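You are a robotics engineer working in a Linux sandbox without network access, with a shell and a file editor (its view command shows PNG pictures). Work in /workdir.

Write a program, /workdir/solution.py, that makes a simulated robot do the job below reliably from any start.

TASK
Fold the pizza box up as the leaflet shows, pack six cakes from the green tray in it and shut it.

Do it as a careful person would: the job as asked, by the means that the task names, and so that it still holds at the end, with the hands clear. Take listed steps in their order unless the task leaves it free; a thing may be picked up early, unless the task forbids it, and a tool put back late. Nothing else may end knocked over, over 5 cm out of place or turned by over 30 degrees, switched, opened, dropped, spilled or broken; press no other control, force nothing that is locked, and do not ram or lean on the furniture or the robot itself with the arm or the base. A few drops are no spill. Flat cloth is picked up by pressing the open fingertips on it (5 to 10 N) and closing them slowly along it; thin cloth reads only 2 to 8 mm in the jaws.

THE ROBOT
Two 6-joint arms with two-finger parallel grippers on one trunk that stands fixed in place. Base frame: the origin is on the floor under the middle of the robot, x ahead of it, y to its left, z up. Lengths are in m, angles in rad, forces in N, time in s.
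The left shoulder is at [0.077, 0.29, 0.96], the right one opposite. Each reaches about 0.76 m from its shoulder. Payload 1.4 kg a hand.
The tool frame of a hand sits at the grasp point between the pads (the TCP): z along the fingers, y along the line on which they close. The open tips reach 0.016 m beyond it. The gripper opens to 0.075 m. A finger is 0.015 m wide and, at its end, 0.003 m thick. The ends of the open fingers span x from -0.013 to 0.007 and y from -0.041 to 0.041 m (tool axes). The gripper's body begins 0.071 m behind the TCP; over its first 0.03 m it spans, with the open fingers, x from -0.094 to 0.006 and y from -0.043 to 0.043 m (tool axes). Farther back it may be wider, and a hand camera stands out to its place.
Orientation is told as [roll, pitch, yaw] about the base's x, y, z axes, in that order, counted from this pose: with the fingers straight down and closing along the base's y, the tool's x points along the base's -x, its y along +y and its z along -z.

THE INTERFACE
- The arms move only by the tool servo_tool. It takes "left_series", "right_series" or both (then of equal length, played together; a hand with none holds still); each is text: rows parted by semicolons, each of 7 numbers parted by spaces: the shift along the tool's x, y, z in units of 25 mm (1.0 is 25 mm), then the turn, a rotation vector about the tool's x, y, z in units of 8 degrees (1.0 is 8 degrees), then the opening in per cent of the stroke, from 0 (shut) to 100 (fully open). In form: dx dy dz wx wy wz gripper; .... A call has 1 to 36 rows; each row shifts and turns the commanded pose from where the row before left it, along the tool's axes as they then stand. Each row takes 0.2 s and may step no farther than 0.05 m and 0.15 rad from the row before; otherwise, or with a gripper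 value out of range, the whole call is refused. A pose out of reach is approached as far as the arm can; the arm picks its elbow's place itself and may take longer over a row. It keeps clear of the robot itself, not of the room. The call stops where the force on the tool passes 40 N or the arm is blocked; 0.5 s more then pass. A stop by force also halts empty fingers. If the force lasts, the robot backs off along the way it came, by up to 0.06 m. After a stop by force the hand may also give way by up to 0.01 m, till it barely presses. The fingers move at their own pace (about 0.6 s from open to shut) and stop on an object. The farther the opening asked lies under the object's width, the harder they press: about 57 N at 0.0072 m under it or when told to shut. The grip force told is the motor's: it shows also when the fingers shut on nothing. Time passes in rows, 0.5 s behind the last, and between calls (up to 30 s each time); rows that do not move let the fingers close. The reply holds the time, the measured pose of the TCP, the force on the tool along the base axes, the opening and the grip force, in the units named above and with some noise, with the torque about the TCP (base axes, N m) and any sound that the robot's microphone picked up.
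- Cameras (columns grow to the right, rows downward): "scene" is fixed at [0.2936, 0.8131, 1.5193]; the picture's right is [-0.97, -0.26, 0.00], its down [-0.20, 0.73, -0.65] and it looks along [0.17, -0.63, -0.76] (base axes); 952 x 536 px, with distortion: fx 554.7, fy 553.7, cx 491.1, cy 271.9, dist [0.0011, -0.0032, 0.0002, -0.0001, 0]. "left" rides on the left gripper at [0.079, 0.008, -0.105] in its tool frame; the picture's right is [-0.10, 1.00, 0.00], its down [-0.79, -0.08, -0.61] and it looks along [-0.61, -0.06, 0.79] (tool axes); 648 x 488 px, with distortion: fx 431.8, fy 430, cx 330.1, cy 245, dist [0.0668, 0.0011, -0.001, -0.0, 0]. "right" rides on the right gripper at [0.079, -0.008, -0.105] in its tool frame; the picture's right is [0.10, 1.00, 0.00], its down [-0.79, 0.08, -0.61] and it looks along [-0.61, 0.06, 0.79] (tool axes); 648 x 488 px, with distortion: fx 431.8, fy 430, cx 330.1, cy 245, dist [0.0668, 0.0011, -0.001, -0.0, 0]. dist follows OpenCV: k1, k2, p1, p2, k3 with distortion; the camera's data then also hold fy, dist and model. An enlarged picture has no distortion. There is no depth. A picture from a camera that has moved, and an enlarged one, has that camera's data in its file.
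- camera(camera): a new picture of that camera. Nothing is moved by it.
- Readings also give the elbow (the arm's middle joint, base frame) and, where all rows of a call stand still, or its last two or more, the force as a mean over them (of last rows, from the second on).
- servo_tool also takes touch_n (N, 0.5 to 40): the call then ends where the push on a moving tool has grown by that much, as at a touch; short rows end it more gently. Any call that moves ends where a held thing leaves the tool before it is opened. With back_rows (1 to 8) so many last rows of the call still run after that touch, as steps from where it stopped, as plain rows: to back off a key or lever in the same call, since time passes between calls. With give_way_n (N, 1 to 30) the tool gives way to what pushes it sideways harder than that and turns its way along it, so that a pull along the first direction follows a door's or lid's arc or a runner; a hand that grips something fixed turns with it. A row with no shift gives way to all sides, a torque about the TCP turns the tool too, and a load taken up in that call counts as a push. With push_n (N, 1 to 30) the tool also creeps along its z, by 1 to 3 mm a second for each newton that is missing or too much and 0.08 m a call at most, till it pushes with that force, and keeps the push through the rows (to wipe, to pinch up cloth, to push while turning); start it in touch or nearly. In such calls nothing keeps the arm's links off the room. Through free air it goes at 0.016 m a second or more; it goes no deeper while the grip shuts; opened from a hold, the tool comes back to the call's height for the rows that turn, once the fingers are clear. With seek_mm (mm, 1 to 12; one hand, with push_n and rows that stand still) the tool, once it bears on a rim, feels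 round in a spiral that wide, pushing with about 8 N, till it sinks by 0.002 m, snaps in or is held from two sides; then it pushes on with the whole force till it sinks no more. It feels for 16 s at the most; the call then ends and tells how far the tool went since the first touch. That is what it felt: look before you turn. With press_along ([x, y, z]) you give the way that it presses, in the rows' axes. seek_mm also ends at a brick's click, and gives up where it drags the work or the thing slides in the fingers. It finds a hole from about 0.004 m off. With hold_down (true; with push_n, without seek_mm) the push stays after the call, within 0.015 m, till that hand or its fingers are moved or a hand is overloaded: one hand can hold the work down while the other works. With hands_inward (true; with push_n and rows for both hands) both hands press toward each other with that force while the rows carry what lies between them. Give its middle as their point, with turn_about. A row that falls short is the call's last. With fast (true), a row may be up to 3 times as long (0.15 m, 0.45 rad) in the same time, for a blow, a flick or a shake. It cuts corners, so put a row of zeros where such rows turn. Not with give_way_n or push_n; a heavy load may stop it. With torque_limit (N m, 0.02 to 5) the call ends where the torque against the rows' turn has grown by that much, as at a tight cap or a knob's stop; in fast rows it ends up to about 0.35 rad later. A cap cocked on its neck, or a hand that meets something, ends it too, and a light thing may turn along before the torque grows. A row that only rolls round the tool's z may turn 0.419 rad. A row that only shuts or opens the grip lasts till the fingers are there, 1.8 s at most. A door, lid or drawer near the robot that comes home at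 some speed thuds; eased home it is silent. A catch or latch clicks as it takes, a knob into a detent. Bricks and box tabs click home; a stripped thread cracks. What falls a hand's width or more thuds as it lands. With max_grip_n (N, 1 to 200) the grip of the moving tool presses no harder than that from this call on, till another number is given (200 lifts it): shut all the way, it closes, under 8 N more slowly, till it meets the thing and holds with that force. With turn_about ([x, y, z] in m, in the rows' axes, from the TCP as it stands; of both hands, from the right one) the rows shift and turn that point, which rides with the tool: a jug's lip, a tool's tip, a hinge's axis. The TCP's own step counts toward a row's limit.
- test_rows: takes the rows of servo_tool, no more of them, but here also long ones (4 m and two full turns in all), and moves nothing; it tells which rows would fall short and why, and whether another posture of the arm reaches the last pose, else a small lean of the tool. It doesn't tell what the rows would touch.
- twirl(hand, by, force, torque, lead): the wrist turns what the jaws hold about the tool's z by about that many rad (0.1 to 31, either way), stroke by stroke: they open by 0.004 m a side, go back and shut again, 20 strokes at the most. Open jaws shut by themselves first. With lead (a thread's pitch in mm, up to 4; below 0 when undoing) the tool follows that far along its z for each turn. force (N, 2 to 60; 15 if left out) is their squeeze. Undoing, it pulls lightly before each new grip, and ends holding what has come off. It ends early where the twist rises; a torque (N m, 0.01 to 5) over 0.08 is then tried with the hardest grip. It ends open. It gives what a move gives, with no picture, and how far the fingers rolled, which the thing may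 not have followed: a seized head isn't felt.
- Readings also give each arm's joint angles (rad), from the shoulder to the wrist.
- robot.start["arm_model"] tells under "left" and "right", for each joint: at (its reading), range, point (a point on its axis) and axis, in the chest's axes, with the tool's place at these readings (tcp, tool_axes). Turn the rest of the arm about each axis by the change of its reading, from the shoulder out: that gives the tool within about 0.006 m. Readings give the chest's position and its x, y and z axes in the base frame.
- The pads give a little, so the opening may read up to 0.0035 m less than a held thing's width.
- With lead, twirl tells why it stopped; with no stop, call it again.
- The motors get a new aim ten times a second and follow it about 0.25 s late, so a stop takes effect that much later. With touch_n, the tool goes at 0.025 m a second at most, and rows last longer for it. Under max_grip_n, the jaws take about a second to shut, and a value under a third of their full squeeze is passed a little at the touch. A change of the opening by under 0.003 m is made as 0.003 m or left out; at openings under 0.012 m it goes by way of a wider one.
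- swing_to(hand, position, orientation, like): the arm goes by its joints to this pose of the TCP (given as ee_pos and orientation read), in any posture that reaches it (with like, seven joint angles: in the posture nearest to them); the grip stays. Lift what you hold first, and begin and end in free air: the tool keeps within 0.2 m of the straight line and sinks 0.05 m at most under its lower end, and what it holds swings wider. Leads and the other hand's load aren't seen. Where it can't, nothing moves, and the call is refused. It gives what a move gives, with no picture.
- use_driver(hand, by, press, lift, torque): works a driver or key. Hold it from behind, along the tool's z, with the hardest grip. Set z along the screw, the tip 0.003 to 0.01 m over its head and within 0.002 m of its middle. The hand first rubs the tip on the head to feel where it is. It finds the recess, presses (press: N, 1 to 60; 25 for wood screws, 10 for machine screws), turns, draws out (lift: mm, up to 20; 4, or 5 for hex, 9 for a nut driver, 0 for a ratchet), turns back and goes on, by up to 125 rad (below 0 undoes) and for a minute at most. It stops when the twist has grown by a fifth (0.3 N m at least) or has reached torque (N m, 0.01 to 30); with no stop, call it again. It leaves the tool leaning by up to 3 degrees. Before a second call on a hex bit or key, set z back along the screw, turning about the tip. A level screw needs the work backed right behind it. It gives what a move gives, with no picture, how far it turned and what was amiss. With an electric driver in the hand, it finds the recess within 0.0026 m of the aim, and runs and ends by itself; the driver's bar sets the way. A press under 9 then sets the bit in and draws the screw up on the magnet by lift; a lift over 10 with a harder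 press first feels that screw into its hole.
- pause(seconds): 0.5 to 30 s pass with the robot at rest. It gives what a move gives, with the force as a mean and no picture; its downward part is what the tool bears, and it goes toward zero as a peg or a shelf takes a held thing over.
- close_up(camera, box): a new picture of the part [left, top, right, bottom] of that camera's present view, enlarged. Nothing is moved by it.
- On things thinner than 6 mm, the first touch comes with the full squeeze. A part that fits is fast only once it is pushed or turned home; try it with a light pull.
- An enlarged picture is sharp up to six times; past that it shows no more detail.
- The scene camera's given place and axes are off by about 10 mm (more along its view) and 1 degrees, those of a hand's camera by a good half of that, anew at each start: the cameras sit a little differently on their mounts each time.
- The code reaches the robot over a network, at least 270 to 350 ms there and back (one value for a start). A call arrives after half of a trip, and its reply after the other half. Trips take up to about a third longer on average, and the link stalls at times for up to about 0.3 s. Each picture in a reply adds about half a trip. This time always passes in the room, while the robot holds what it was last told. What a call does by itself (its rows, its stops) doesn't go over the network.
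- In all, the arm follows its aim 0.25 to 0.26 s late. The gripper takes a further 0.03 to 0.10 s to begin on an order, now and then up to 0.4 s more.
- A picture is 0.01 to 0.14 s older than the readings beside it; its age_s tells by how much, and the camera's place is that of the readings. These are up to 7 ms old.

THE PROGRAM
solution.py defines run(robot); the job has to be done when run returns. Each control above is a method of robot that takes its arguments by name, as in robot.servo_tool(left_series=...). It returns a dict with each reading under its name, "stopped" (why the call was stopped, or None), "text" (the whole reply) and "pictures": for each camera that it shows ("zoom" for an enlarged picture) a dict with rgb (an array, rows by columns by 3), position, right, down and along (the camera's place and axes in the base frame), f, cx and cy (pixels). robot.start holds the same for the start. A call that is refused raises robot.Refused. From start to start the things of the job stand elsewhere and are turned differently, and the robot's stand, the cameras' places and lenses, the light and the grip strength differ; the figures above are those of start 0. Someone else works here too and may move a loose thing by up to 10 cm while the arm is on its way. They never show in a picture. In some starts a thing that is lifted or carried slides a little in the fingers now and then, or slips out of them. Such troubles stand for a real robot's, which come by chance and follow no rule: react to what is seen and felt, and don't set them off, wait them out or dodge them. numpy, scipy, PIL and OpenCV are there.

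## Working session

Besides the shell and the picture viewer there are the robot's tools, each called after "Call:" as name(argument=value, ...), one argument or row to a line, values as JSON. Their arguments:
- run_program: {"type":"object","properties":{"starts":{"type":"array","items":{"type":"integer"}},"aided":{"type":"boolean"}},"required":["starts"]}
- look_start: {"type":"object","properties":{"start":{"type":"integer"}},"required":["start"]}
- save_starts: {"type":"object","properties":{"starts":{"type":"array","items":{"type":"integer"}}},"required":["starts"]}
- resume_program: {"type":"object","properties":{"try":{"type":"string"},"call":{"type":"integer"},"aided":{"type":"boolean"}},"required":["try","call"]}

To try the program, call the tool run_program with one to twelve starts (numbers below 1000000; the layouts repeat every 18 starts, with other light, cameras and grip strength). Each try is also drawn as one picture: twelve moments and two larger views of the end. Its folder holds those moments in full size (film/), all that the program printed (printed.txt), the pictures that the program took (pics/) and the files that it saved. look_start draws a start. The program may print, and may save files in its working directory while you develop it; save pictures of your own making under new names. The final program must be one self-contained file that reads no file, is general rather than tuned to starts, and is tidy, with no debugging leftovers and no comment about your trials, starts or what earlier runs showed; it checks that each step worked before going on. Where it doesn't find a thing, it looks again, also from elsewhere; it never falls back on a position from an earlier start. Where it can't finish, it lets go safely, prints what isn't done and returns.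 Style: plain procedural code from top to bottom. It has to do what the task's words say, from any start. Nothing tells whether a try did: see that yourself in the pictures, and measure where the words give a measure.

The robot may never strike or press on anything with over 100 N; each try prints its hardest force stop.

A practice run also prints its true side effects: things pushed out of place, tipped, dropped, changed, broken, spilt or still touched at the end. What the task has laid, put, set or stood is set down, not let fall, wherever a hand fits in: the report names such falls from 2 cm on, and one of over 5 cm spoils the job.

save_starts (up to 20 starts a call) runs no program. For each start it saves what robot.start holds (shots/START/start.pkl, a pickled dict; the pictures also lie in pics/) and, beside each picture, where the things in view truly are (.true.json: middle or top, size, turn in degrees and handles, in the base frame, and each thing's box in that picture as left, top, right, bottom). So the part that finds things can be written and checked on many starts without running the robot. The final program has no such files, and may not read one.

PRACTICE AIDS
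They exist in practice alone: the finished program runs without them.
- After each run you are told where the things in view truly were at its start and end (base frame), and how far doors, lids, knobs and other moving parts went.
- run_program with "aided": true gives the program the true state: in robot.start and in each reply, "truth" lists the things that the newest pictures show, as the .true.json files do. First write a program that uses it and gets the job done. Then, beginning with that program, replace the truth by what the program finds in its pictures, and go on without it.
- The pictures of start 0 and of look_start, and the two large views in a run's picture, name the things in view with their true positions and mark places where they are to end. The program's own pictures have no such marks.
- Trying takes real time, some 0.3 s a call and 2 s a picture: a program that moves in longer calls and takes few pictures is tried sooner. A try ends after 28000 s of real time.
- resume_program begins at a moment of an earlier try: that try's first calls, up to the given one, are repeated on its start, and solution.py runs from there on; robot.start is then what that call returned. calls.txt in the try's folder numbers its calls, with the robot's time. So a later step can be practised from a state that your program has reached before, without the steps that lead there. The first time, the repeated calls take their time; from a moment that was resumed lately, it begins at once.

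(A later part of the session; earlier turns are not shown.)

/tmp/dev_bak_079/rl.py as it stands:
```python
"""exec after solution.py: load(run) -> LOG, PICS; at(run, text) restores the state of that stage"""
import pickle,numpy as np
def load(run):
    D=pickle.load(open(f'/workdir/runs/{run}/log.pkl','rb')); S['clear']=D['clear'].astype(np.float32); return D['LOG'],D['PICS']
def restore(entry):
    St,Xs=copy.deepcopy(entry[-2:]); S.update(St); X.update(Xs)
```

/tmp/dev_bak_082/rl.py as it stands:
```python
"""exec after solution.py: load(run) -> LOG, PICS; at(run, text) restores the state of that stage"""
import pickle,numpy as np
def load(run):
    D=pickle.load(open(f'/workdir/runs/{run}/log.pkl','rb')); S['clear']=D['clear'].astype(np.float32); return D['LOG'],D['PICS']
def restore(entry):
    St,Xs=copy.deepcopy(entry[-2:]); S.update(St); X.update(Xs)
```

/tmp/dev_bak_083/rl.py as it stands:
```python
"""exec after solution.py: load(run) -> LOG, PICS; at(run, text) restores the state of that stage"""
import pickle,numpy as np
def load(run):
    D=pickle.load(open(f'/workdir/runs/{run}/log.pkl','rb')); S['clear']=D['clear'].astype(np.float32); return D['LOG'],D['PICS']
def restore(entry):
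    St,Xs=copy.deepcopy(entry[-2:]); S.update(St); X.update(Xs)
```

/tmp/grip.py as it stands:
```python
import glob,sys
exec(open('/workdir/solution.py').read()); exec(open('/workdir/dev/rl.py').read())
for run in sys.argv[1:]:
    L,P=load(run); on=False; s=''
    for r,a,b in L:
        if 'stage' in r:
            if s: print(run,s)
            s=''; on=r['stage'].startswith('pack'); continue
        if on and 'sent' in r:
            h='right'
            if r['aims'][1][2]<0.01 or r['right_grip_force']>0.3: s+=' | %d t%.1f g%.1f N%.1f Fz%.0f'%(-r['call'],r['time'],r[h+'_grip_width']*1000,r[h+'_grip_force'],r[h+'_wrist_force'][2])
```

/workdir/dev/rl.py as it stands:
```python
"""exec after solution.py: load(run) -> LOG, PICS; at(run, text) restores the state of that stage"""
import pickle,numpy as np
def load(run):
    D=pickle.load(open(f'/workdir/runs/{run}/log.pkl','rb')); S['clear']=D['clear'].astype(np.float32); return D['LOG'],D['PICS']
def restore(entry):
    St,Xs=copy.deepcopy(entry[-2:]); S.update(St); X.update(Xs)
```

Call:
run_program(
  starts=[87,105,85,75,80,76,83,72,86,73,78,88],
  aided=true,
)

```text
start 87: the program ran to its end; ended at 2020 s after 707 calls; force stops 0; side effects: rice cake1 broken; picture: runs/086_start87/film.png
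truly, at the start (base frame, m): pizza box middle [0.48, 0.308, 0.741], turned 8.0 degrees; cake middle [0.551, -0.14, 0.758], turned -9.0 degrees; pizza box inside top [0.48, 0.31, 0.743], turned 8.0 degrees; cake middle [0.563, -0.063, 0.758], turned -9.0 degrees; cake middle [0.472, -0.128, 0.758], turned -9.0 degrees; cake middle [0.576, 0.014, 0.758], turned -9.0 degrees; cake middle [0.497, 0.026, 0.758], turned -9.0 degrees; cake middle [0.485, -0.051, 0.758], turned -9.0 degrees; pizza box left front ear middle [0.37, 0.183, 0.741], turned to -0.0 degrees (shut 90.0, open 0.0); pizza box left side middle [0.354, 0.289, 0.741], turned to 0.0 degrees (shut 90.0, open 0.0); pizza box front wall middle [0.496, 0.202, 0.741], turned to -0.0 degrees (shut 90.0, open 0.0); pizza box wall top middle [0.5, 0.173, 0.741], turned to -0.0 degrees (shut 90.0, open 0.0); pizza box inner wall middle [0.504, 0.145, 0.741], turned to -0.0 degrees (shut 90.0, open 0.0); pizza box left back ear middle [0.339, 0.395, 0.741], turned to 0.0 degrees (shut 90.0, open 0.0); pizza box back wall middle [0.464, 0.414, 0.741], turned to -0.0 degrees (shut 90.0, open 0.0); pizza box right front ear middle [0.622, 0.22, 0.741], turned to -0.0 degrees (shut 90.0, open 0.0)
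truly, at the end (base frame, m): pizza box left back ear middle [0.343, 0.257, 0.767], turned to 89.5 degrees (shut 90.0, open 0.0); pizza box back wall middle [0.415, 0.267, 0.767], turned to 87.7 degrees (shut 90.0, open 0.0); pizza box left lid wing middle [0.325, 0.181, 0.769], turned to 92.0 degrees (shut 90.0, open 0.0); pizza box left side middle [0.321, 0.176, 0.767], turned to 90.8 degrees (shut 90.0, open 0.0); pizza box lid middle [0.421, 0.191, 0.789], turned to 94.8 degrees (shut 90.0, open 0.0)
truly, parts that move: pizza box left front ear turns from 90 (shut) to 0 (open) degrees: -0 at the start, -30.8 to 139.7 on the way, 89.6 at the end; pizza box left side turns from 90 (shut) to 0 (open) degrees: 0 at the start, 0 to 147.4 on the way, 90.8 at the end; pizza box front wall turns from 90 (shut) to 0 (open) degrees: -0 at the start, -6.6 to 90.5 on the way, 89.5 at the end; pizza box wall top turns from 90 (shut) to 0 (open) degrees: -0 at the start, -0.1 to 98.7 on the way, 86.1 at the end; pizza box inner wall turns from 90 (shut) to 0 (open) degrees: -0 at the start, -0 to 108.9 on the way, 93.1 at the end; pizza box left back ear turns from 90 (shut) to 0 (open) degrees: 0 at the start, -14.8 to 155.4 on the way, 89.5 at the end; pizza box back wall turns from 90 (shut) to 0 (open) degrees: -0 at the start, -1.7 to 90.5 on the way, 87.7 at the end; pizza box right front ear turns from 90 (shut) to 0 (open) degrees: -0 at the start, -49.7 to 136.2 on the way, 89.6 at the end
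The box is folded, packed and shut.
['TROUBLE no cake is in the fingers', 'AGAIN 3 of the cakes are not packed', 'TROUBLE no cake is in the fingers', 'AGAIN 3 of the cakes are not packed', 'TROUBLE no cake is in the fingers', 'AGAIN 1 of the cakes are not packed'] 6

start 105: the program ran to its end; ended at 2088 s after 716 calls; force stops 0; side effects: rice cake0 broken; rice cake5 broken; picture: runs/086_start105/film.png
truly, at the start (base frame, m): pizza box middle [0.48, 0.308, 0.741], turned 8.0 degrees; cake middle [0.551, -0.14, 0.758], turned -9.0 degrees; pizza box inside top [0.48, 0.31, 0.743], turned 8.0 degrees; cake middle [0.563, -0.063, 0.758], turned -9.0 degrees; cake middle [0.472, -0.128, 0.758], turned -9.0 degrees; cake middle [0.576, 0.014, 0.758], turned -9.0 degrees; cake middle [0.497, 0.026, 0.758], turned -9.0 degrees; cake middle [0.485, -0.051, 0.758], turned -9.0 degrees; pizza box left front ear middle [0.37, 0.183, 0.741], turned to -0.0 degrees (shut 90.0, open 0.0); pizza box left side middle [0.354, 0.289, 0.741], turned to 0.0 degrees (shut 90.0, open 0.0); pizza box wall top middle [0.5, 0.173, 0.741], turned to -0.0 degrees (shut 90.0, open 0.0); pizza box front wall middle [0.496, 0.202, 0.741], turned to -0.0 degrees (shut 90.0, open 0.0); pizza box inner wall middle [0.504, 0.145, 0.741], turned to -0.0 degrees (shut 90.0, open 0.0); pizza box left back ear middle [0.339, 0.395, 0.741], turned to 0.0 degrees (shut 90.0, open 0.0); green tray middle [0.524, -0.057, 0.747], turned -9.0 degrees; pizza box back wall middle [0.464, 0.414, 0.741], turned to -0.0 degrees (shut 90.0, open 0.0)
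truly, at the end (base frame, m): pizza box left back ear middle [0.347, 0.269, 0.767], turned to 89.5 degrees (shut 90.0, open 0.0); pizza box back wall middle [0.419, 0.278, 0.767], turned to 87.6 degrees (shut 90.0, open 0.0); pizza box left lid wing middle [0.328, 0.193, 0.77], turned to 90.2 degrees (shut 90.0, open 0.0); pizza box left side middle [0.324, 0.188, 0.767], turned to 90.4 degrees (shut 90.0, open 0.0); pizza box lid middle [0.424, 0.202, 0.79], turned to 94.5 degrees (shut 90.0, open 0.0)
truly, parts that move: pizza box left front ear turns from 90 (shut) to 0 (open) degrees: -0 at the start, -18.6 to 138.5 on the way, 89.6 at the end; pizza box left side turns from 90 (shut) to 0 (open) degrees: 0 at the start, -0.1 to 146.5 on the way, 90.4 at the end; pizza box wall top turns from 90 (shut) to 0 (open) degrees: -0 at the start, -0 to 98.6 on the way, 88.5 at the end; pizza box front wall turns from 90 (shut) to 0 (open) degrees: -0 at the start, -5.5 to 90.8 on the way, 89.4 at the end; pizza box inner wall turns from 90 (shut) to 0 (open) degrees: -0 at the start, -0 to 108.4 on the way, 90.7 at the end; pizza box left back ear turns from 90 (shut) to 0 (open) degrees: 0 at the start, -13.1 to 155 on the way, 89.5 at the end; pizza box back wall turns from 90 (shut) to 0 (open) degrees: -0 at the start, -1.8 to 90.5 on the way, 87.6 at the end; pizza box right side turns from 90 (shut) to 0 (open) degrees: 0 at the start, 0 to 158 on the way, 89.6 at the end
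The box is folded, packed and shut.
['TROUBLE the finger jammed on the edge', 'AGAIN the near side is not folded', 'TROUBLE the wall is not in the fingers', 'AGAIN the lid flap is not folded', 'TROUBLE no cake is in the fingers', 'AGAIN 4 of the cakes are not packed', 'TROUBLE no cake is in the fingers', 'AGAIN 2 of the cakes are not packed'] 8

start 85: the program ran to its end; ended at 1854 s after 639 calls; force stops 0; side effects: rice cake5 broken; picture: runs/086_start85/film.png
truly, at the start (base frame, m): pizza box middle [0.354, 0.139, 0.741], turned -16.0 degrees; cake middle [0.415, -0.194, 0.758], turned 158.0 degrees; pizza box inside top [0.355, 0.141, 0.743], turned -16.0 degrees; cake middle [0.312, -0.238, 0.758], turned 158.0 degrees; cake middle [0.358, -0.34, 0.758], turned 158.0 degrees; cake middle [0.387, -0.267, 0.758], turned 158.0 degrees; cake middle [0.284, -0.31, 0.758], turned 158.0 degrees; cake middle [0.341, -0.165, 0.758], turned 158.0 degrees; pizza box wall top middle [0.316, 0.008, 0.741], turned to -0.0 degrees (shut 90.0, open 0.0); green tray middle [0.35, -0.252, 0.747], turned 158.0 degrees; pizza box front wall middle [0.324, 0.036, 0.741], turned to -0.0 degrees (shut 90.0, open 0.0); pizza box inner wall middle [0.308, -0.019, 0.741], turned to -0.0 degrees (shut 90.0, open 0.0); pizza box left front ear middle [0.202, 0.072, 0.741], turned to -0.0 degrees (shut 90.0, open 0.0); pizza box left side middle [0.232, 0.175, 0.741], turned to 0.0 degrees (shut 90.0, open 0.0); pizza box right front ear middle [0.446, 0.0, 0.741], turned to -0.0 degrees (shut 90.0, open 0.0); pizza box right side middle [0.476, 0.104, 0.741], turned to 0.0 degrees (shut 90.0, open 0.0)
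truly, at the end (base frame, m): green tray middle [0.35, -0.252, 0.747], turned 158.0 degrees; pizza box back wall middle [0.409, 0.203, 0.767], turned to 87.7 degrees (shut 90.0, open 0.0)
truly, parts that move: pizza box wall top turns from 90 (shut) to 0 (open) degrees: -0 at the start, -0.9 to 97.5 on the way, 88.6 at the end; pizza box front wall turns from 90 (shut) to 0 (open) degrees: -0 at the start, -5.9 to 90.5 on the way, 89.4 at the end; pizza box inner wall turns from 90 (shut) to 0 (open) degrees: -0 at the start, -0.7 to 109.6 on the way, 90.6 at the end; pizza box left front ear turns from 90 (shut) to 0 (open) degrees: -0 at the start, -75.1 to 138.8 on the way, 89.6 at the end; pizza box left side turns from 90 (shut) to 0 (open) degrees: 0 at the start, 0 to 159.8 on the way, 90.7 at the end; pizza box right front ear turns from 90 (shut) to 0 (open) degrees: -0 at the start, -68.8 to 139.3 on the way, 89.6 at the end; pizza box right side turns from 90 (shut) to 0 (open) degrees: 0 at the start, 0 to 157.9 on the way, 89.7 at the end; pizza box back wall turns from 90 (shut) to 0 (open) degrees: -0 at the start, -2.5 to 90.5 on the way, 87.7 at the end
The box is folded, packed and shut.
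['TROUBLE no cake is in the fingers', 'AGAIN 1 of the cakes are not packed'] 2

start 75: the program ran to its end; ended at 1927 s after 708 calls; force stops 0; side effects: rice cake1 broken; rice cake3 broken; rice cake5 broken; picture: runs/086_start75/film.png
truly, at the start (base frame, m): pizza box middle [0.435, 0.186, 0.741], turned 6.0 degrees; cake middle [0.452, -0.251, 0.758], turned -1.0 degrees; pizza box inside top [0.435, 0.188, 0.743], turned 6.0 degrees; cake middle [0.454, -0.173, 0.758], turned -1.0 degrees; cake middle [0.376, -0.093, 0.758], turned -1.0 degrees; cake middle [0.374, -0.171, 0.758], turned -1.0 degrees; cake middle [0.372, -0.249, 0.758], turned -1.0 degrees; cake middle [0.456, -0.095, 0.758], turned -1.0 degrees; pizza box left front ear middle [0.32, 0.066, 0.741], turned to -0.0 degrees (shut 90.0, open 0.0); green tray middle [0.414, -0.172, 0.747], turned -1.0 degrees; pizza box left side middle [0.308, 0.173, 0.741], turned to 0.0 degrees (shut 90.0, open 0.0); pizza box front wall middle [0.446, 0.08, 0.741], turned to -0.0 degrees (shut 90.0, open 0.0); pizza box wall top middle [0.449, 0.051, 0.741], turned to -0.0 degrees (shut 90.0, open 0.0); pizza box inner wall middle [0.452, 0.023, 0.741], turned to -0.0 degrees (shut 90.0, open 0.0); pizza box left back ear middle [0.297, 0.279, 0.741], turned to 0.0 degrees (shut 90.0, open 0.0); pizza box back wall middle [0.424, 0.293, 0.741], turned to -0.0 degrees (shut 90.0, open 0.0)
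truly, at the end (base frame, m): green tray middle [0.414, -0.172, 0.747], turned -1.0 degrees; pizza box left back ear middle [0.336, 0.186, 0.767], turned to 89.5 degrees (shut 90.0, open 0.0); pizza box back wall middle [0.408, 0.201, 0.767], turned to 87.5 degrees (shut 90.0, open 0.0)
truly, parts that move: pizza box left front ear turns from 90 (shut) to 0 (open) degrees: -0 at the start, -75.9 to 139.4 on the way, 89.6 at the end; pizza box left side turns from 90 (shut) to 0 (open) degrees: 0 at the start, 0 to 160.1 on the way, 89.9 at the end; pizza box front wall turns from 90 (shut) to 0 (open) degrees: -0 at the start, -4.6 to 90.6 on the way, 89.4 at the end; pizza box wall top turns from 90 (shut) to 0 (open) degrees: -0 at the start, -0.5 to 98.1 on the way, 86.5 at the end; pizza box inner wall turns from 90 (shut) to 0 (open) degrees: -0 at the start, -0 to 111.2 on the way, 92.7 at the end; pizza box left back ear turns from 90 (shut) to 0 (open) degrees: 0 at the start, -43.3 to 155.4 on the way, 89.5 at the end; pizza box back wall turns from 90 (shut) to 0 (open) degrees: -0 at the start, -1.8 to 90.5 on the way, 87.5 at the end; pizza box right side turns from 90 (shut) to 0 (open) degrees: 0 at the start, 0 to 154.4 on the way, 89.3 at the end
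The box is folded, packed and shut.
['TROUBLE no cake is in the fingers', 'AGAIN 4 of the cakes are not packed', 'TROUBLE the cake has been moved', 'AGAIN 4 of the cakes are not packed', 'TROUBLE the cake is not where it was', 'AGAIN 4 of the cakes are not packed', 'TROUBLE no cake is in the fingers', 'AGAIN 2 of the cakes are not packed'] 12

start 80: the program ran to its end; ended at 2030 s after 703 calls; force stops 0; side effects: rice cake0 broken; rice cake2 broken; rice cake5 broken; picture: runs/086_start80/film.png
truly, at the start (base frame, m): pizza box middle [0.434, 0.252, 0.741], turned 27.0 degrees; cake middle [0.398, -0.003, 0.758], turned 121.0 degrees; pizza box inside top [0.434, 0.253, 0.743], turned 27.0 degrees; cake middle [0.264, -0.083, 0.758], turned 121.0 degrees; cake middle [0.372, -0.112, 0.758], turned 121.0 degrees; cake middle [0.439, -0.072, 0.758], turned 121.0 degrees; cake middle [0.331, -0.043, 0.758], turned 121.0 degrees; cake middle [0.305, -0.152, 0.758], turned 121.0 degrees; pizza box left side middle [0.321, 0.195, 0.741], turned to 0.0 degrees (shut 90.0, open 0.0); pizza box left front ear middle [0.369, 0.099, 0.741], turned to -0.0 degrees (shut 90.0, open 0.0); green tray middle [0.351, -0.077, 0.747], turned 121.0 degrees; pizza box left back ear middle [0.273, 0.291, 0.741], turned to 0.0 degrees (shut 90.0, open 0.0); pizza box front wall middle [0.482, 0.156, 0.741], turned to -0.0 degrees (shut 90.0, open 0.0); pizza box wall top middle [0.495, 0.13, 0.741], turned to -0.0 degrees (shut 90.0, open 0.0); pizza box inner wall middle [0.508, 0.105, 0.741], turned to -0.0 degrees (shut 90.0, open 0.0); pizza box back wall middle [0.386, 0.348, 0.741], turned to -0.0 degrees (shut 90.0, open 0.0)
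truly, at the end (base frame, m): pizza box left back ear middle [0.348, 0.245, 0.766], turned to 89.5 degrees (shut 90.0, open 0.0); pizza box back wall middle [0.42, 0.251, 0.767], turned to 87.6 degrees (shut 90.0, open 0.0); green tray middle [0.347, -0.079, 0.747], turned 123.0 degrees; pizza box left lid wing middle [0.326, 0.171, 0.77], turned to 91.8 degrees (shut 90.0, open 0.0); pizza box left side middle [0.321, 0.166, 0.767], turned to 91.0 degrees (shut 90.0, open 0.0); pizza box lid middle [0.422, 0.175, 0.79], turned to 94.3 degrees (shut 90.0, open 0.0)
truly, parts that move: pizza box left side turns from 90 (shut) to 0 (open) degrees: 0 at the start, 0 to 159.5 on the way, 91 at the end; pizza box left front ear turns from 90 (shut) to 0 (open) degrees: -0 at the start, -70.5 to 139.4 on the way, 89.6 at the end; pizza box left back ear turns from 90 (shut) to 0 (open) degrees: 0 at the start, -42.1 to 153.9 on the way, 89.5 at the end; pizza box front wall turns from 90 (shut) to 0 (open) degrees: -0 at the start, -5.1 to 90.6 on the way, 89.5 at the end; pizza box wall top turns from 90 (shut) to 0 (open) degrees: -0 at the start, -0.2 to 98.3 on the way, 84.7 at the end; pizza box inner wall turns from 90 (shut) to 0 (open) degrees: -0 at the start, -0 to 109.1 on the way, 94.4 at the end; pizza box back wall turns from 90 (shut) to 0 (open) degrees: -0 at the start, -1.9 to 90.5 on the way, 87.6 at the end; pizza box right side turns from 90 (shut) to 0 (open) degrees: 0 at the start, 0 to 149.4 on the way, 89.6 at the end
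The box is folded, packed and shut.
['TROUBLE the cake is not where it was', 'AGAIN 6 of the cakes are not packed', 'TROUBLE no cake is in the fingers', 'AGAIN 6 of the cakes are not packed'] 4

start 76: the program ran to its end; ended at 1893 s after 680 calls; force stops 0; side effects: rice cake0 broken; rice cake1 broken; rice cake3 broken; rice cake4 broken; picture: runs/086_start76/film.png
truly, at the start (base frame, m): pizza box middle [0.489, 0.273, 0.741], turned -5.0 degrees; cake middle [0.54, -0.038, 0.758], turned -58.0 degrees; pizza box inside top [0.489, 0.274, 0.743], turned -5.0 degrees; cake middle [0.449, -0.188, 0.758], turned -58.0 degrees; cake middle [0.582, -0.107, 0.758], turned -58.0 degrees; cake middle [0.473, -0.079, 0.758], turned -58.0 degrees; cake middle [0.515, -0.147, 0.758], turned -58.0 degrees; cake middle [0.407, -0.12, 0.758], turned -58.0 degrees; pizza box left front ear middle [0.352, 0.177, 0.741], turned to -0.0 degrees (shut 90.0, open 0.0); pizza box inner wall middle [0.474, 0.109, 0.741], turned to -0.0 degrees (shut 90.0, open 0.0); pizza box wall top middle [0.476, 0.137, 0.741], turned to -0.0 degrees (shut 90.0, open 0.0); pizza box front wall middle [0.479, 0.166, 0.741], turned to -0.0 degrees (shut 90.0, open 0.0); pizza box left side middle [0.362, 0.284, 0.741], turned to 0.0 degrees (shut 90.0, open 0.0); pizza box left back ear middle [0.372, 0.391, 0.741], turned to 0.0 degrees (shut 90.0, open 0.0); green tray middle [0.494, -0.113, 0.747], turned -58.0 degrees; pizza box right front ear middle [0.605, 0.154, 0.741], turned to -0.0 degrees (shut 90.0, open 0.0)
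truly, at the end (base frame, m): pizza box back wall middle [0.394, 0.196, 0.767], turned to 87.5 degrees (shut 90.0, open 0.0); green tray middle [0.494, -0.113, 0.747], turned -58.0 degrees
truly, parts that move: pizza box left front ear turns from 90 (shut) to 0 (open) degrees: -0 at the start, -76.8 to 139.6 on the way, 89.6 at the end; pizza box inner wall turns from 90 (shut) to 0 (open) degrees: -0 at the start, -0 to 109.2 on the way, 95.1 at the end; pizza box wall top turns from 90 (shut) to 0 (open) degrees: -0 at the start, -0.1 to 97.8 on the way, 84 at the end; pizza box front wall turns from 90 (shut) to 0 (open) degrees: -0 at the start, -5.9 to 90.6 on the way, 89.5 at the end; pizza box left side turns from 90 (shut) to 0 (open) degrees: 0 at the start, -0.1 to 160.3 on the way, 90.8 at the end; pizza box left back ear turns from 90 (shut) to 0 (open) degrees: 0 at the start, -76.8 to 155.7 on the way, 89.5 at the end; pizza box right front ear turns from 90 (shut) to 0 (open) degrees: -0 at the start, -65.7 to 131.8 on the way, 89.6 at the end; pizza box back wall turns from 90 (shut) to 0 (open) degrees: -0 at the start, -1.9 to 90.5 on the way, 87.5 at the end
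The box is folded, packed and shut.
['TROUBLE the cake has been moved', 'AGAIN 6 of the cakes are not packed', 'TROUBLE the cake is not where it was', 'AGAIN 6 of the cakes are not packed', 'TROUBLE no cake is in the fingers', 'AGAIN 1 of the cakes are not packed', 'TROUBLE no cake is in the fingers', 'AGAIN 1 of the cakes are not packed'] 8

start 83: the program ran to its end; ended at 1463 s after 505 calls; force stops 1, the hardest at 40 N; side effects: none; picture: runs/086_start83/film.png
truly, at the start (base frame, m): pizza box middle [0.358, 0.257, 0.741], turned -18.0 degrees; cake middle [0.365, -0.071, 0.758], turned -70.0 degrees; pizza box inside top [0.359, 0.259, 0.743], turned -18.0 degrees; cake middle [0.318, -0.173, 0.758], turned -70.0 degrees; cake middle [0.291, -0.098, 0.758], turned -70.0 degrees; cake middle [0.438, -0.045, 0.758], turned -70.0 degrees; cake middle [0.465, -0.12, 0.758], turned -70.0 degrees; cake middle [0.392, -0.146, 0.758], turned -70.0 degrees; green tray middle [0.378, -0.109, 0.747], turned -70.0 degrees; pizza box inner wall middle [0.306, 0.101, 0.741], turned to -0.0 degrees (shut 90.0, open 0.0); pizza box wall top middle [0.315, 0.128, 0.741], turned to -0.0 degrees (shut 90.0, open 0.0); pizza box front wall middle [0.324, 0.156, 0.741], turned to -0.0 degrees (shut 90.0, open 0.0); pizza box left front ear middle [0.204, 0.196, 0.741], turned to -0.0 degrees (shut 90.0, open 0.0); pizza box right front ear middle [0.445, 0.115, 0.741], turned to -0.0 degrees (shut 90.0, open 0.0); pizza box left side middle [0.238, 0.298, 0.741], turned to 0.0 degrees (shut 90.0, open 0.0); pizza box right side middle [0.479, 0.217, 0.741], turned to 0.0 degrees (shut 90.0, open 0.0)
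truly, at the end (base frame, m): pizza box middle [0.396, 0.141, 0.741], turned 11.0 degrees; cake middle [0.365, -0.071, 0.758], turned -70.0 degrees; pizza box inside top [0.395, 0.143, 0.743], turned 11.0 degrees; cake middle [0.318, -0.173, 0.758], turned -70.0 degrees; cake middle [0.291, -0.098, 0.758], turned -70.0 degrees; cake middle [0.438, -0.045, 0.758], turned -70.0 degrees; cake middle [0.465, -0.12, 0.758], turned -70.0 degrees; cake middle [0.392, -0.146, 0.758], turned -70.0 degrees; pizza box lid flap middle [0.356, 0.342, 0.91], turned to 1.0 degrees (shut 90.0, open 0.0); pizza box left lid wing middle [0.249, 0.28, 0.825], turned to 0.7 degrees (shut 90.0, open 0.0); pizza box lid middle [0.364, 0.302, 0.822], turned to 52.7 degrees (shut 90.0, open 0.0); pizza box right lid wing middle [0.478, 0.326, 0.825], turned to 0.8 degrees (shut 90.0, open 0.0); pizza box back wall middle [0.375, 0.246, 0.747], turned to 12.2 degrees (shut 90.0, open 0.0); pizza box left back ear middle [0.309, 0.202, 0.768], turned to 92.7 degrees (shut 90.0, open 0.0); green tray middle [0.378, -0.109, 0.747], turned -70.0 degrees; pizza box right back ear middle [0.452, 0.238, 0.768], turned to 79.0 degrees (shut 90.0, open 0.0)
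truly, parts that move: pizza box inner wall turns from 90 (shut) to 0 (open) degrees: -0 at the start, -0 to 109.9 on the way, 97.4 at the end; pizza box wall top turns from 90 (shut) to 0 (open) degrees: -0 at the start, -0.3 to 98.5 on the way, 81.7 at the end; pizza box front wall turns from 90 (shut) to 0 (open) degrees: -0 at the start, -5.3 to 90.6 on the way, 89.5 at the end; pizza box left front ear turns from 90 (shut) to 0 (open) degrees: -0 at the start, -75 to 138.9 on the way, 89.6 at the end; pizza box right front ear turns from 90 (shut) to 0 (open) degrees: -0 at the start, -71.8 to 134.2 on the way, 89.7 at the end; pizza box left side turns from 90 (shut) to 0 (open) degrees: 0 at the start, 0 to 159.8 on the way, 88.9 at the end; pizza box right side turns from 90 (shut) to 0 (open) degrees: 0 at the start, 0 to 158.8 on the way, 88.7 at the end; pizza box back wall turns from 90 (shut) to 0 (open) degrees: -0 at the start, -1.9 to 32.8 on the way, 12.2 at the end
Stopped: the lid is not raised. Not done: fold up the back wall and the lid; fold in the wings and the lid flap; pack six cakes; shut the lid
['TROUBLE stopped in row 13 (right hand): the force on the too', 'AGAIN the lid is not raised', 'AGAIN the lid is not raised', 'AGAIN the lid is not raised', 'TROUBLE final Traceback (most recent call last):\n  File "sol'] 5

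start 72: the program ran to its end; ended at 1920 s after 674 calls; force stops 0; side effects: none; picture: runs/086_start72/film.png
truly, at the start (base frame, m): pizza box middle [0.414, 0.237, 0.741], turned -29.0 degrees; cake middle [0.389, -0.087, 0.758], turned 24.0 degrees; pizza box inside top [0.415, 0.238, 0.743], turned -29.0 degrees; cake middle [0.421, -0.158, 0.758], turned 24.0 degrees; cake middle [0.526, -0.197, 0.758], turned 24.0 degrees; cake middle [0.462, -0.054, 0.758], turned 24.0 degrees; cake middle [0.494, -0.125, 0.758], turned 24.0 degrees; cake middle [0.453, -0.229, 0.758], turned 24.0 degrees; pizza box inner wall middle [0.334, 0.093, 0.741], turned to -0.0 degrees (shut 90.0, open 0.0); pizza box wall top middle [0.347, 0.118, 0.741], turned to -0.0 degrees (shut 90.0, open 0.0); pizza box left front ear middle [0.25, 0.205, 0.741], turned to -0.0 degrees (shut 90.0, open 0.0); pizza box front wall middle [0.362, 0.143, 0.741], turned to -0.0 degrees (shut 90.0, open 0.0); green tray middle [0.457, -0.142, 0.747], turned 24.0 degrees; pizza box left side middle [0.303, 0.299, 0.741], turned to 0.0 degrees (shut 90.0, open 0.0); pizza box right front ear middle [0.472, 0.081, 0.741], turned to -0.0 degrees (shut 90.0, open 0.0); pizza box right side middle [0.525, 0.175, 0.741], turned to 0.0 degrees (shut 90.0, open 0.0)
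truly, at the end (base frame, m): pizza box left back ear middle [0.348, 0.186, 0.767], turned to 89.5 degrees (shut 90.0, open 0.0); green tray middle [0.457, -0.142, 0.747], turned 24.0 degrees; pizza box back wall middle [0.419, 0.201, 0.767], turned to 87.6 degrees (shut 90.0, open 0.0)
truly, parts that move: pizza box inner wall turns from 90 (shut) to 0 (open) degrees: -0 at the start, -0 to 109.6 on the way, 94.4 at the end; pizza box wall top turns from 90 (shut) to 0 (open) degrees: -0 at the start, -0.3 to 97.9 on the way, 84.7 at the end; pizza box left front ear turns from 90 (shut) to 0 (open) degrees: -0 at the start, -74.9 to 139.7 on the way, 89.6 at the end; pizza box front wall turns from 90 (shut) to 0 (open) degrees: -0 at the start, -5.3 to 90.6 on the way, 89.5 at the end; pizza box left side turns from 90 (shut) to 0 (open) degrees: 0 at the start, 0 to 159.7 on the way, 90.5 at the end; pizza box right front ear turns from 90 (shut) to 0 (open) degrees: -0 at the start, -42.4 to 139.6 on the way, 89.6 at the end; pizza box right side turns from 90 (shut) to 0 (open) degrees: 0 at the start, 0 to 150.2 on the way, 89.5 at the end; pizza box back wall turns from 90 (shut) to 0 (open) degrees: -0 at the start, -1.8 to 90.5 on the way, 87.6 at the end
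The box is folded, packed and shut.
['TROUBLE the cake has been moved', 'AGAIN 4 of the cakes are not packed'] 2

start 86: the program ran to its end; ended at 1285 s after 444 calls; force stops 1, the hardest at 40 N; side effects: none; picture: runs/086_start86/film.png
truly, at the start (base frame, m): pizza box middle [0.398, 0.276, 0.741], turned -9.0 degrees; cake middle [0.426, -0.203, 0.758], turned 89.0 degrees; pizza box inside top [0.398, 0.277, 0.743], turned -9.0 degrees; cake middle [0.504, -0.205, 0.758], turned 89.0 degrees; cake middle [0.428, -0.123, 0.758], turned 89.0 degrees; cake middle [0.35, -0.121, 0.758], turned 89.0 degrees; cake middle [0.348, -0.201, 0.758], turned 89.0 degrees; cake middle [0.506, -0.125, 0.758], turned 89.0 degrees; pizza box inner wall middle [0.371, 0.113, 0.741], turned to -0.0 degrees (shut 90.0, open 0.0); pizza box wall top middle [0.376, 0.141, 0.741], turned to -0.0 degrees (shut 90.0, open 0.0); pizza box front wall middle [0.381, 0.17, 0.741], turned to -0.0 degrees (shut 90.0, open 0.0); pizza box left front ear middle [0.255, 0.19, 0.741], turned to -0.0 degrees (shut 90.0, open 0.0); pizza box right front ear middle [0.506, 0.149, 0.741], turned to -0.0 degrees (shut 90.0, open 0.0); pizza box left side middle [0.273, 0.296, 0.741], turned to 0.0 degrees (shut 90.0, open 0.0); green tray middle [0.427, -0.163, 0.747], turned 89.0 degrees; pizza box right side middle [0.524, 0.255, 0.741], turned to 0.0 degrees (shut 90.0, open 0.0)
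truly, at the end (base frame, m): pizza box middle [0.37, 0.213, 0.741], turned -12.0 degrees; cake middle [0.426, -0.203, 0.758], turned 89.0 degrees; pizza box inside top [0.371, 0.214, 0.743], turned -12.0 degrees; cake middle [0.504, -0.205, 0.758], turned 89.0 degrees; cake middle [0.428, -0.123, 0.758], turned 89.0 degrees; cake middle [0.35, -0.121, 0.758], turned 89.0 degrees; cake middle [0.348, -0.201, 0.758], turned 89.0 degrees; cake middle [0.506, -0.125, 0.758], turned 89.0 degrees; pizza box left lid wing middle [0.299, 0.444, 0.742], turned to 0.9 degrees (shut 90.0, open 0.0); pizza box left back ear middle [0.287, 0.338, 0.767], turned to -10.6 degrees (shut 90.0, open 0.0); pizza box lid middle [0.413, 0.418, 0.741], turned to -0.0 degrees (shut 90.0, open 0.0); pizza box lid flap middle [0.432, 0.513, 0.742], turned to 0.1 degrees (shut 90.0, open 0.0); pizza box back wall middle [0.392, 0.318, 0.741], turned to 0.0 degrees (shut 90.0, open 0.0); pizza box left side middle [0.271, 0.233, 0.767], turned to 89.6 degrees (shut 90.0, open 0.0); green tray middle [0.427, -0.163, 0.747], turned 89.0 degrees; pizza box right lid wing middle [0.528, 0.397, 0.742], turned to 0.6 degrees (shut 90.0, open 0.0)
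truly, parts that move: pizza box inner wall turns from 90 (shut) to 0 (open) degrees: -0 at the start, -0 to 20.6 on the way, 8.9 at the end; pizza box wall top turns from 90 (shut) to 0 (open) degrees: -0 at the start, -0.4 to 88.3 on the way, 50 at the end; pizza box front wall turns from 90 (shut) to 0 (open) degrees: -0 at the start, -2.3 to 90.6 on the way, 51.4 at the end; pizza box left front ear turns from 90 (shut) to 0 (open) degrees: -0 at the start, -75.5 to 138.9 on the way, 87 at the end; pizza box right front ear turns from 90 (shut) to 0 (open) degrees: -0 at the start, -72.7 to 94 on the way, 94 at the end; pizza box left side turns from 90 (shut) to 0 (open) degrees: 0 at the start, 0 to 159.9 on the way, 89.6 at the end; pizza box right side turns from 90 (shut) to 0 (open) degrees: 0 at the start, -0.1 to 159.1 on the way, 94 at the end; pizza box left back ear turns from 90 (shut) to 0 (open) degrees: 0 at the start, -43 to 2.5 on the way, -10.6 at the end
Stopped: the front wall is not rolled over. Not done: fold up the front wall and roll it over; fold in the back ears; fold up the back wall and the lid; fold in the wings and the lid flap; pack six cakes; shut the lid
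['TROUBLE stopped in row 7 (left hand): the force on the tool ', 'AGAIN the far side is not folded', 'TROUBLE the inner wall did not go down', 'AGAIN the front wall is not rolled over', 'TROUBLE the inner wall did not go down', 'AGAIN the front wall is not rolled over', 'TROUBLE the inner wall did not go down', 'AGAIN the front wall is not rolled over'] 10

start 73: the program ran to its end; ended at 2046 s after 715 calls; force stops 0; side effects: rice cake0 broken; rice cake1 broken; rice cake4 broken; rice cake5 broken; picture: runs/086_start73/film.png
truly, at the start (base frame, m): pizza box middle [0.507, 0.235, 0.741], turned 19.0 degrees; cake middle [0.546, -0.131, 0.758], turned -91.0 degrees; cake middle [0.623, -0.212, 0.758], turned -91.0 degrees; cake middle [0.467, -0.21, 0.758], turned -91.0 degrees; cake middle [0.624, -0.132, 0.758], turned -91.0 degrees; cake middle [0.468, -0.13, 0.758], turned -91.0 degrees; cake middle [0.545, -0.211, 0.758], turned -91.0 degrees; pizza box left side middle [0.387, 0.192, 0.741], turned to 0.0 degrees (shut 90.0, open 0.0); pizza box left front ear middle [0.423, 0.091, 0.741], turned to -0.0 degrees (shut 90.0, open 0.0); pizza box left back ear middle [0.351, 0.293, 0.741], turned to 0.0 degrees (shut 90.0, open 0.0); pizza box front wall middle [0.542, 0.133, 0.741], turned to -0.0 degrees (shut 90.0, open 0.0); pizza box wall top middle [0.552, 0.106, 0.741], turned to -0.0 degrees (shut 90.0, open 0.0); pizza box inner wall middle [0.561, 0.079, 0.741], turned to -0.0 degrees (shut 90.0, open 0.0); pizza box back wall middle [0.471, 0.336, 0.741], turned to -0.0 degrees (shut 90.0, open 0.0); pizza box left lid wing middle [0.326, 0.396, 0.741], turned to 0.0 degrees (shut 90.0, open 0.0); pizza box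 lid middle [0.437, 0.432, 0.741], turned to -0.0 degrees (shut 90.0, open 0.0)
truly, at the end (base frame, m): pizza box back wall middle [0.415, 0.193, 0.767], turned to 87.5 degrees (shut 90.0, open 0.0); green tray middle [0.545, -0.171, 0.747], turned -91.0 degrees
truly, parts that move: pizza box left side turns from 90 (shut) to 0 (open) degrees: 0 at the start, -0.1 to 159.8 on the way, 91.2 at the end; pizza box left front ear turns from 90 (shut) to 0 (open) degrees: -0 at the start, -75 to 140 on the way, 89.6 at the end; pizza box left back ear turns from 90 (shut) to 0 (open) degrees: 0 at the start, -75 to 154.8 on the way, 89.5 at the end; pizza box front wall turns from 90 (shut) to 0 (open) degrees: -0 at the start, -5 to 90.6 on the way, 89.4 at the end; pizza box wall top turns from 90 (shut) to 0 (open) degrees: -0 at the start, -0.1 to 98.4 on the way, 87.3 at the end; pizza box inner wall turns from 90 (shut) to 0 (open) degrees: -0 at the start, -0.1 to 109.2 on the way, 91.9 at the end; pizza box back wall turns from 90 (shut) to 0 (open) degrees: -0 at the start, -1.7 to 90.5 on the way, 87.5 at the end; pizza box left lid wing turns from 90 (shut) to 0 (open) degrees: 0 at the start, -0.4 to 154.6 on the way, 91.7 at the end
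The box is folded, packed and shut.
['TROUBLE no cake is in the fingers', 'AGAIN 6 of the cakes are not packed', 'TROUBLE no cake is in the fingers', 'AGAIN 6 of the cakes are not packed', 'TROUBLE no cake is in the fingers', 'AGAIN 6 of the cakes are not packed', 'TROUBLE no cake is in the fingers', 'AGAIN 5 of the cakes are not packed'] 8

start 78: the program ran to its end; ended at 1732 s after 634 calls; force stops 1, the hardest at 40 N; side effects: rice cake3 broken; rice cake4 broken; picture: runs/086_start78/film.png
truly, at the start (base frame, m): pizza box middle [0.46, 0.164, 0.741], turned 18.0 degrees; cake middle [0.414, -0.158, 0.758], turned 97.0 degrees; pizza box inside top [0.46, 0.165, 0.743], turned 18.0 degrees; cake middle [0.337, -0.168, 0.758], turned 97.0 degrees; cake middle [0.347, -0.248, 0.758], turned 97.0 degrees; cake middle [0.492, -0.149, 0.758], turned 97.0 degrees; cake middle [0.425, -0.238, 0.758], turned 97.0 degrees; cake middle [0.502, -0.228, 0.758], turned 97.0 degrees; green tray middle [0.42, -0.198, 0.747], turned 97.0 degrees; pizza box left front ear middle [0.372, 0.023, 0.741], turned to -0.0 degrees (shut 90.0, open 0.0); pizza box left side middle [0.339, 0.125, 0.741], turned to 0.0 degrees (shut 90.0, open 0.0); pizza box left back ear middle [0.307, 0.227, 0.741], turned to 0.0 degrees (shut 90.0, open 0.0); pizza box front wall middle [0.493, 0.062, 0.741], turned to -0.0 degrees (shut 90.0, open 0.0); pizza box wall top middle [0.501, 0.034, 0.741], turned to -0.0 degrees (shut 90.0, open 0.0); pizza box inner wall middle [0.51, 0.007, 0.741], turned to -0.0 degrees (shut 90.0, open 0.0); pizza box back wall middle [0.428, 0.266, 0.741], turned to -0.0 degrees (shut 90.0, open 0.0)
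truly, at the end (base frame, m): pizza box middle [0.416, 0.122, 0.741], turned 7.0 degrees; cake middle [0.471, 0.16, 0.757], turned 112.0 degrees; pizza box inside top [0.416, 0.123, 0.743], turned 7.0 degrees; cake middle [0.417, 0.155, 0.757], turned 116.0 degrees; cake middle [0.359, 0.144, 0.757], turned 129.0 degrees; cake middle [0.416, 0.094, 0.757], turned 136.0 degrees; cake middle [0.343, -0.251, 0.758], turned 97.0 degrees; pizza box lid flap middle [0.39, 0.319, 0.905], turned to 66.5 degrees (shut 90.0, open 0.0); pizza box left lid wing middle [0.301, 0.263, 0.836], turned to 92.3 degrees (shut 90.0, open 0.0); green tray middle [0.42, -0.198, 0.747], turned 97.0 degrees; pizza box lid middle [0.394, 0.291, 0.823], turned to 39.2 degrees (shut 90.0, open 0.0); pizza box right lid wing middle [0.491, 0.288, 0.836], turned to 92.7 degrees (shut 90.0, open 0.0); pizza box left back ear middle [0.334, 0.189, 0.767], turned to 92.1 degrees (shut 90.0, open 0.0); pizza box back wall middle [0.402, 0.227, 0.75], turned to 18.9 degrees (shut 90.0, open 0.0); pizza box right back ear middle [0.478, 0.213, 0.767], turned to 80.5 degrees (shut 90.0, open 0.0)
truly, parts that move: pizza box left front ear turns from 90 (shut) to 0 (open) degrees: -0 at the start, -74.8 to 139 on the way, 89.6 at the end; pizza box left side turns from 90 (shut) to 0 (open) degrees: 0 at the start, 0 to 159.7 on the way, 89.8 at the end; pizza box left back ear turns from 90 (shut) to 0 (open) degrees: 0 at the start, -60.8 to 154.7 on the way, 92.1 at the end; pizza box front wall turns from 90 (shut) to 0 (open) degrees: -0 at the start, -6.7 to 90.6 on the way, 89.4 at the end; pizza box wall top turns from 90 (shut) to 0 (open) degrees: -0 at the start, -0.3 to 97.6 on the way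, 86.7 at the end; pizza box inner wall turns from 90 (shut) to 0 (open) degrees: -0 at the start, -0 to 109 on the way, 92.5 at the end; pizza box back wall turns from 90 (shut) to 0 (open) degrees: -0 at the start, -2.6 to 66.7 on the way, 18.9 at the end; pizza box right side turns from 90 (shut) to 0 (open) degrees: 0 at the start, 0 to 159.3 on the way, 89 at the end
Stopped: 1 of the cakes are not packed. Not done: pack six cakes; shut the lid
['TROUBLE stopped in row 1 (left hand): the force on the tool ', 'AGAIN the front wall is not folded', 'TROUBLE no cake is in the fingers', 'AGAIN 5 of the cakes are not packed', 'TROUBLE no cake is in the fingers', 'AGAIN 1 of the cakes are not packed', 'TROUBLE no cake is in the fingers', 'AGAIN 1 of the cakes are not packed'] 12

start 88: the program ran to its end; ended at 1924 s after 674 calls; force stops 0; side effects: rice cake1 broken; rice cake5 broken; picture: runs/086_start88/film.png
truly, at the start (base frame, m): pizza box middle [0.448, 0.204, 0.741], turned 4.0 degrees; cake middle [0.502, -0.138, 0.758], turned -174.0 degrees; pizza box inside top [0.448, 0.206, 0.743], turned 4.0 degrees; cake middle [0.43, -0.224, 0.758], turned -174.0 degrees; cake middle [0.51, -0.216, 0.758], turned -174.0 degrees; cake middle [0.422, -0.147, 0.758], turned -174.0 degrees; cake middle [0.414, -0.069, 0.758], turned -174.0 degrees; cake middle [0.494, -0.061, 0.758], turned -174.0 degrees; pizza box left front ear middle [0.329, 0.089, 0.741], turned to -0.0 degrees (shut 90.0, open 0.0); pizza box left side middle [0.322, 0.196, 0.741], turned to 0.0 degrees (shut 90.0, open 0.0); pizza box front wall middle [0.455, 0.097, 0.741], turned to -0.0 degrees (shut 90.0, open 0.0); pizza box wall top middle [0.457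, 0.068, 0.741], turned to -0.0 degrees (shut 90.0, open 0.0); pizza box inner wall middle [0.459, 0.04, 0.741], turned to -0.0 degrees (shut 90.0, open 0.0); pizza box left back ear middle [0.315, 0.302, 0.741], turned to 0.0 degrees (shut 90.0, open 0.0); pizza box back wall middle [0.441, 0.311, 0.741], turned to -0.0 degrees (shut 90.0, open 0.0); pizza box right front ear middle [0.582, 0.105, 0.741], turned to -0.0 degrees (shut 90.0, open 0.0)
truly, at the end (base frame, m): green tray middle [0.462, -0.143, 0.747], turned -174.0 degrees; pizza box back wall middle [0.413, 0.185, 0.767], turned to 87.7 degrees (shut 90.0, open 0.0)
truly, parts that move: pizza box left front ear turns from 90 (shut) to 0 (open) degrees: -0 at the start, -74.6 to 138.1 on the way, 89.6 at the end; pizza box left side turns from 90 (shut) to 0 (open) degrees: 0 at the start, -0.1 to 159.7 on the way, 91.1 at the end; pizza box front wall turns from 90 (shut) to 0 (open) degrees: -0 at the start, -6 to 90.6 on the way, 89.5 at the end; pizza box wall top turns from 90 (shut) to 0 (open) degrees: -0 at the start, -0.2 to 98.4 on the way, 85.5 at the end; pizza box inner wall turns from 90 (shut) to 0 (open) degrees: -0 at the start, -0.1 to 108.8 on the way, 93.6 at the end; pizza box left back ear turns from 90 (shut) to 0 (open) degrees: 0 at the start, -42.3 to 157.2 on the way, 89.5 at the end; pizza box back wall turns from 90 (shut) to 0 (open) degrees: -0 at the start, -1.7 to 90.5 on the way, 87.7 at the end; pizza box right front ear turns from 90 (shut) to 0 (open) degrees: -0 at the start, -37.1 to 141.4 on the way, 89.6 at the end
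The box is folded, packed and shut.
['TROUBLE no cake is in the fingers', 'AGAIN 1 of the cakes are not packed'] 2
```

```bash
cd /workdir; for r in runs/086_*; do echo $r $(grep -E "^cake N|left the tool|^set N|no cake" $r/dbg.txt | sed -n '/cake N/,$p' | sed -E 's/cake (N[0-9.]+).* g([0-9]+)$/| \1\/\2/; s/set (N[0-9.]+).* g([0-9]+)$/s\1\/\2/; s/.*row ([0-9]+).*left the tool.*/LEFT\1/; s/TROUBLE no.*/X/'); done; python3 /tmp/grip.py 086_start76 086_start73 086_start72| cut -c1-260
```

```text
runs/086_start105 | N2.3/41 sN2.4/41 LEFT5 | N2.1/41 sN1.8/41 LEFT4 | N0.4/40 X LEFT4 | N0.9/41 sN0.5/41 LEFT6 | N2.0/41 sN1.7/41 LEFT4 | N0.2/40 X | N1.6/39 sN1.2/39 LEFT5 | N2.2/40 sN2.4/40
runs/086_start72 | N1.8/41 sN2.1/41 LEFT5 | N1.7/41 sN1.9/41 LEFT5 | N1.8/41 sN2.1/41 LEFT5 | N3.1/39 sN3.9/39 LEFT5 | N1.6/41 sN1.8/41 LEFT4 | N3.2/39 sN3.6/39
runs/086_start73 | N0.3/40 X LEFT6 | N0.1/40 X LEFT4 | N0.2/41 X LEFT5 | N1.4/41 sN0.4/41 | N0.1/42 X | N0.9/40 sN0.8/40 LEFT4 | N1.3/41 sN1.1/40 | N1.0/39 sN1.4/39 LEFT4 | N1.0/41 sN28.2/37 LEFT5 | N1.3/41 sN0.0/40
runs/086_start75 | N2.1/40 sN1.9/40 LEFT4 | N1.3/40 sN1.2/40 LEFT4 | N0.0/41 X LEFT4 | N2.1/41 sN1.9/41 LEFT5 | N2.2/40 sN2.5/40 | N0.0/42 X | N0.1/42 X | N0.7/41 X LEFT5 | N1.0/41 sN0.2/41 | N1.4/39 sN0.7/39
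runs/086_start76 | N1.8/40 sN2.4/40 LEFT4 | N1.0/40 sN0.9/40 LEFT5 | N1.2/40 sN1.1/40 LEFT5 | N2.1/41 sN2.0/41 LEFT4 | N1.3/40 sN1.0/40 LEFT5 | N0.5/40 X | N0.5/41 X LEFT4 | N0.8/41 sN1.2/41
runs/086_start78 | N2.0/40 sN2.1/40 LEFT4 | N0.7/40 X | N1.4/39 sN0.0/42 LEFT4 | N2.4/40 sN3.1/40 LEFT5 | N2.7/40 sN2.4/40 LEFT4 | N3.2/40 sN2.9/39 LEFT4 | N0.7/40 X LEFT4 | N0.6/40 X | N0.3/41 X | N0.4/41 X
runs/086_start80 | N0.7/40 X LEFT4 | N3.3/39 sN3.4/39 LEFT4 | N3.9/39 sN3.2/39 LEFT4 | N1.3/40 sN1.2/40 LEFT4 | N1.4/41 sN0.0/40 | N1.5/39 sN1.2/39 LEFT3 | N2.8/40 sN2.2/40
runs/086_start83
runs/086_start85 | N2.6/39 sN3.1/39 | N2.3/41 sN1.9/41 LEFT6 | N2.0/40 sN2.5/40 LEFT4 | N3.7/39 sN3.3/39 LEFT5 | N2.0/40 sN1.6/40 LEFT6 | N0.5/41 X LEFT4 | N1.4/39 sN1.5/39
runs/086_start86
runs/086_start87 | N2.7/41 sN2.3/41 LEFT4 | N2.4/40 sN1.2/40 LEFT5 | N1.6/41 sN1.4/41 LEFT5 | N0.3/41 X | N0.1/41 X LEFT4 | N0.9/41 sN0.3/41 LEFT6 | N2.8/40 sN1.9/40 LEFT5 | N0.3/41 X | N1.0/39 sN1.3/39
runs/086_start88 | N3.4/39 sN3.4/39 LEFT5 | N1.4/40 sN0.8/40 LEFT4 | N3.6/39 sN3.0/39 LEFT4 | N1.9/40 sN2.3/40 LEFT4 | N2.0/41 sN2.1/40 LEFT5 | N0.2/41 X | N1.0/41 sN0.3/41
```

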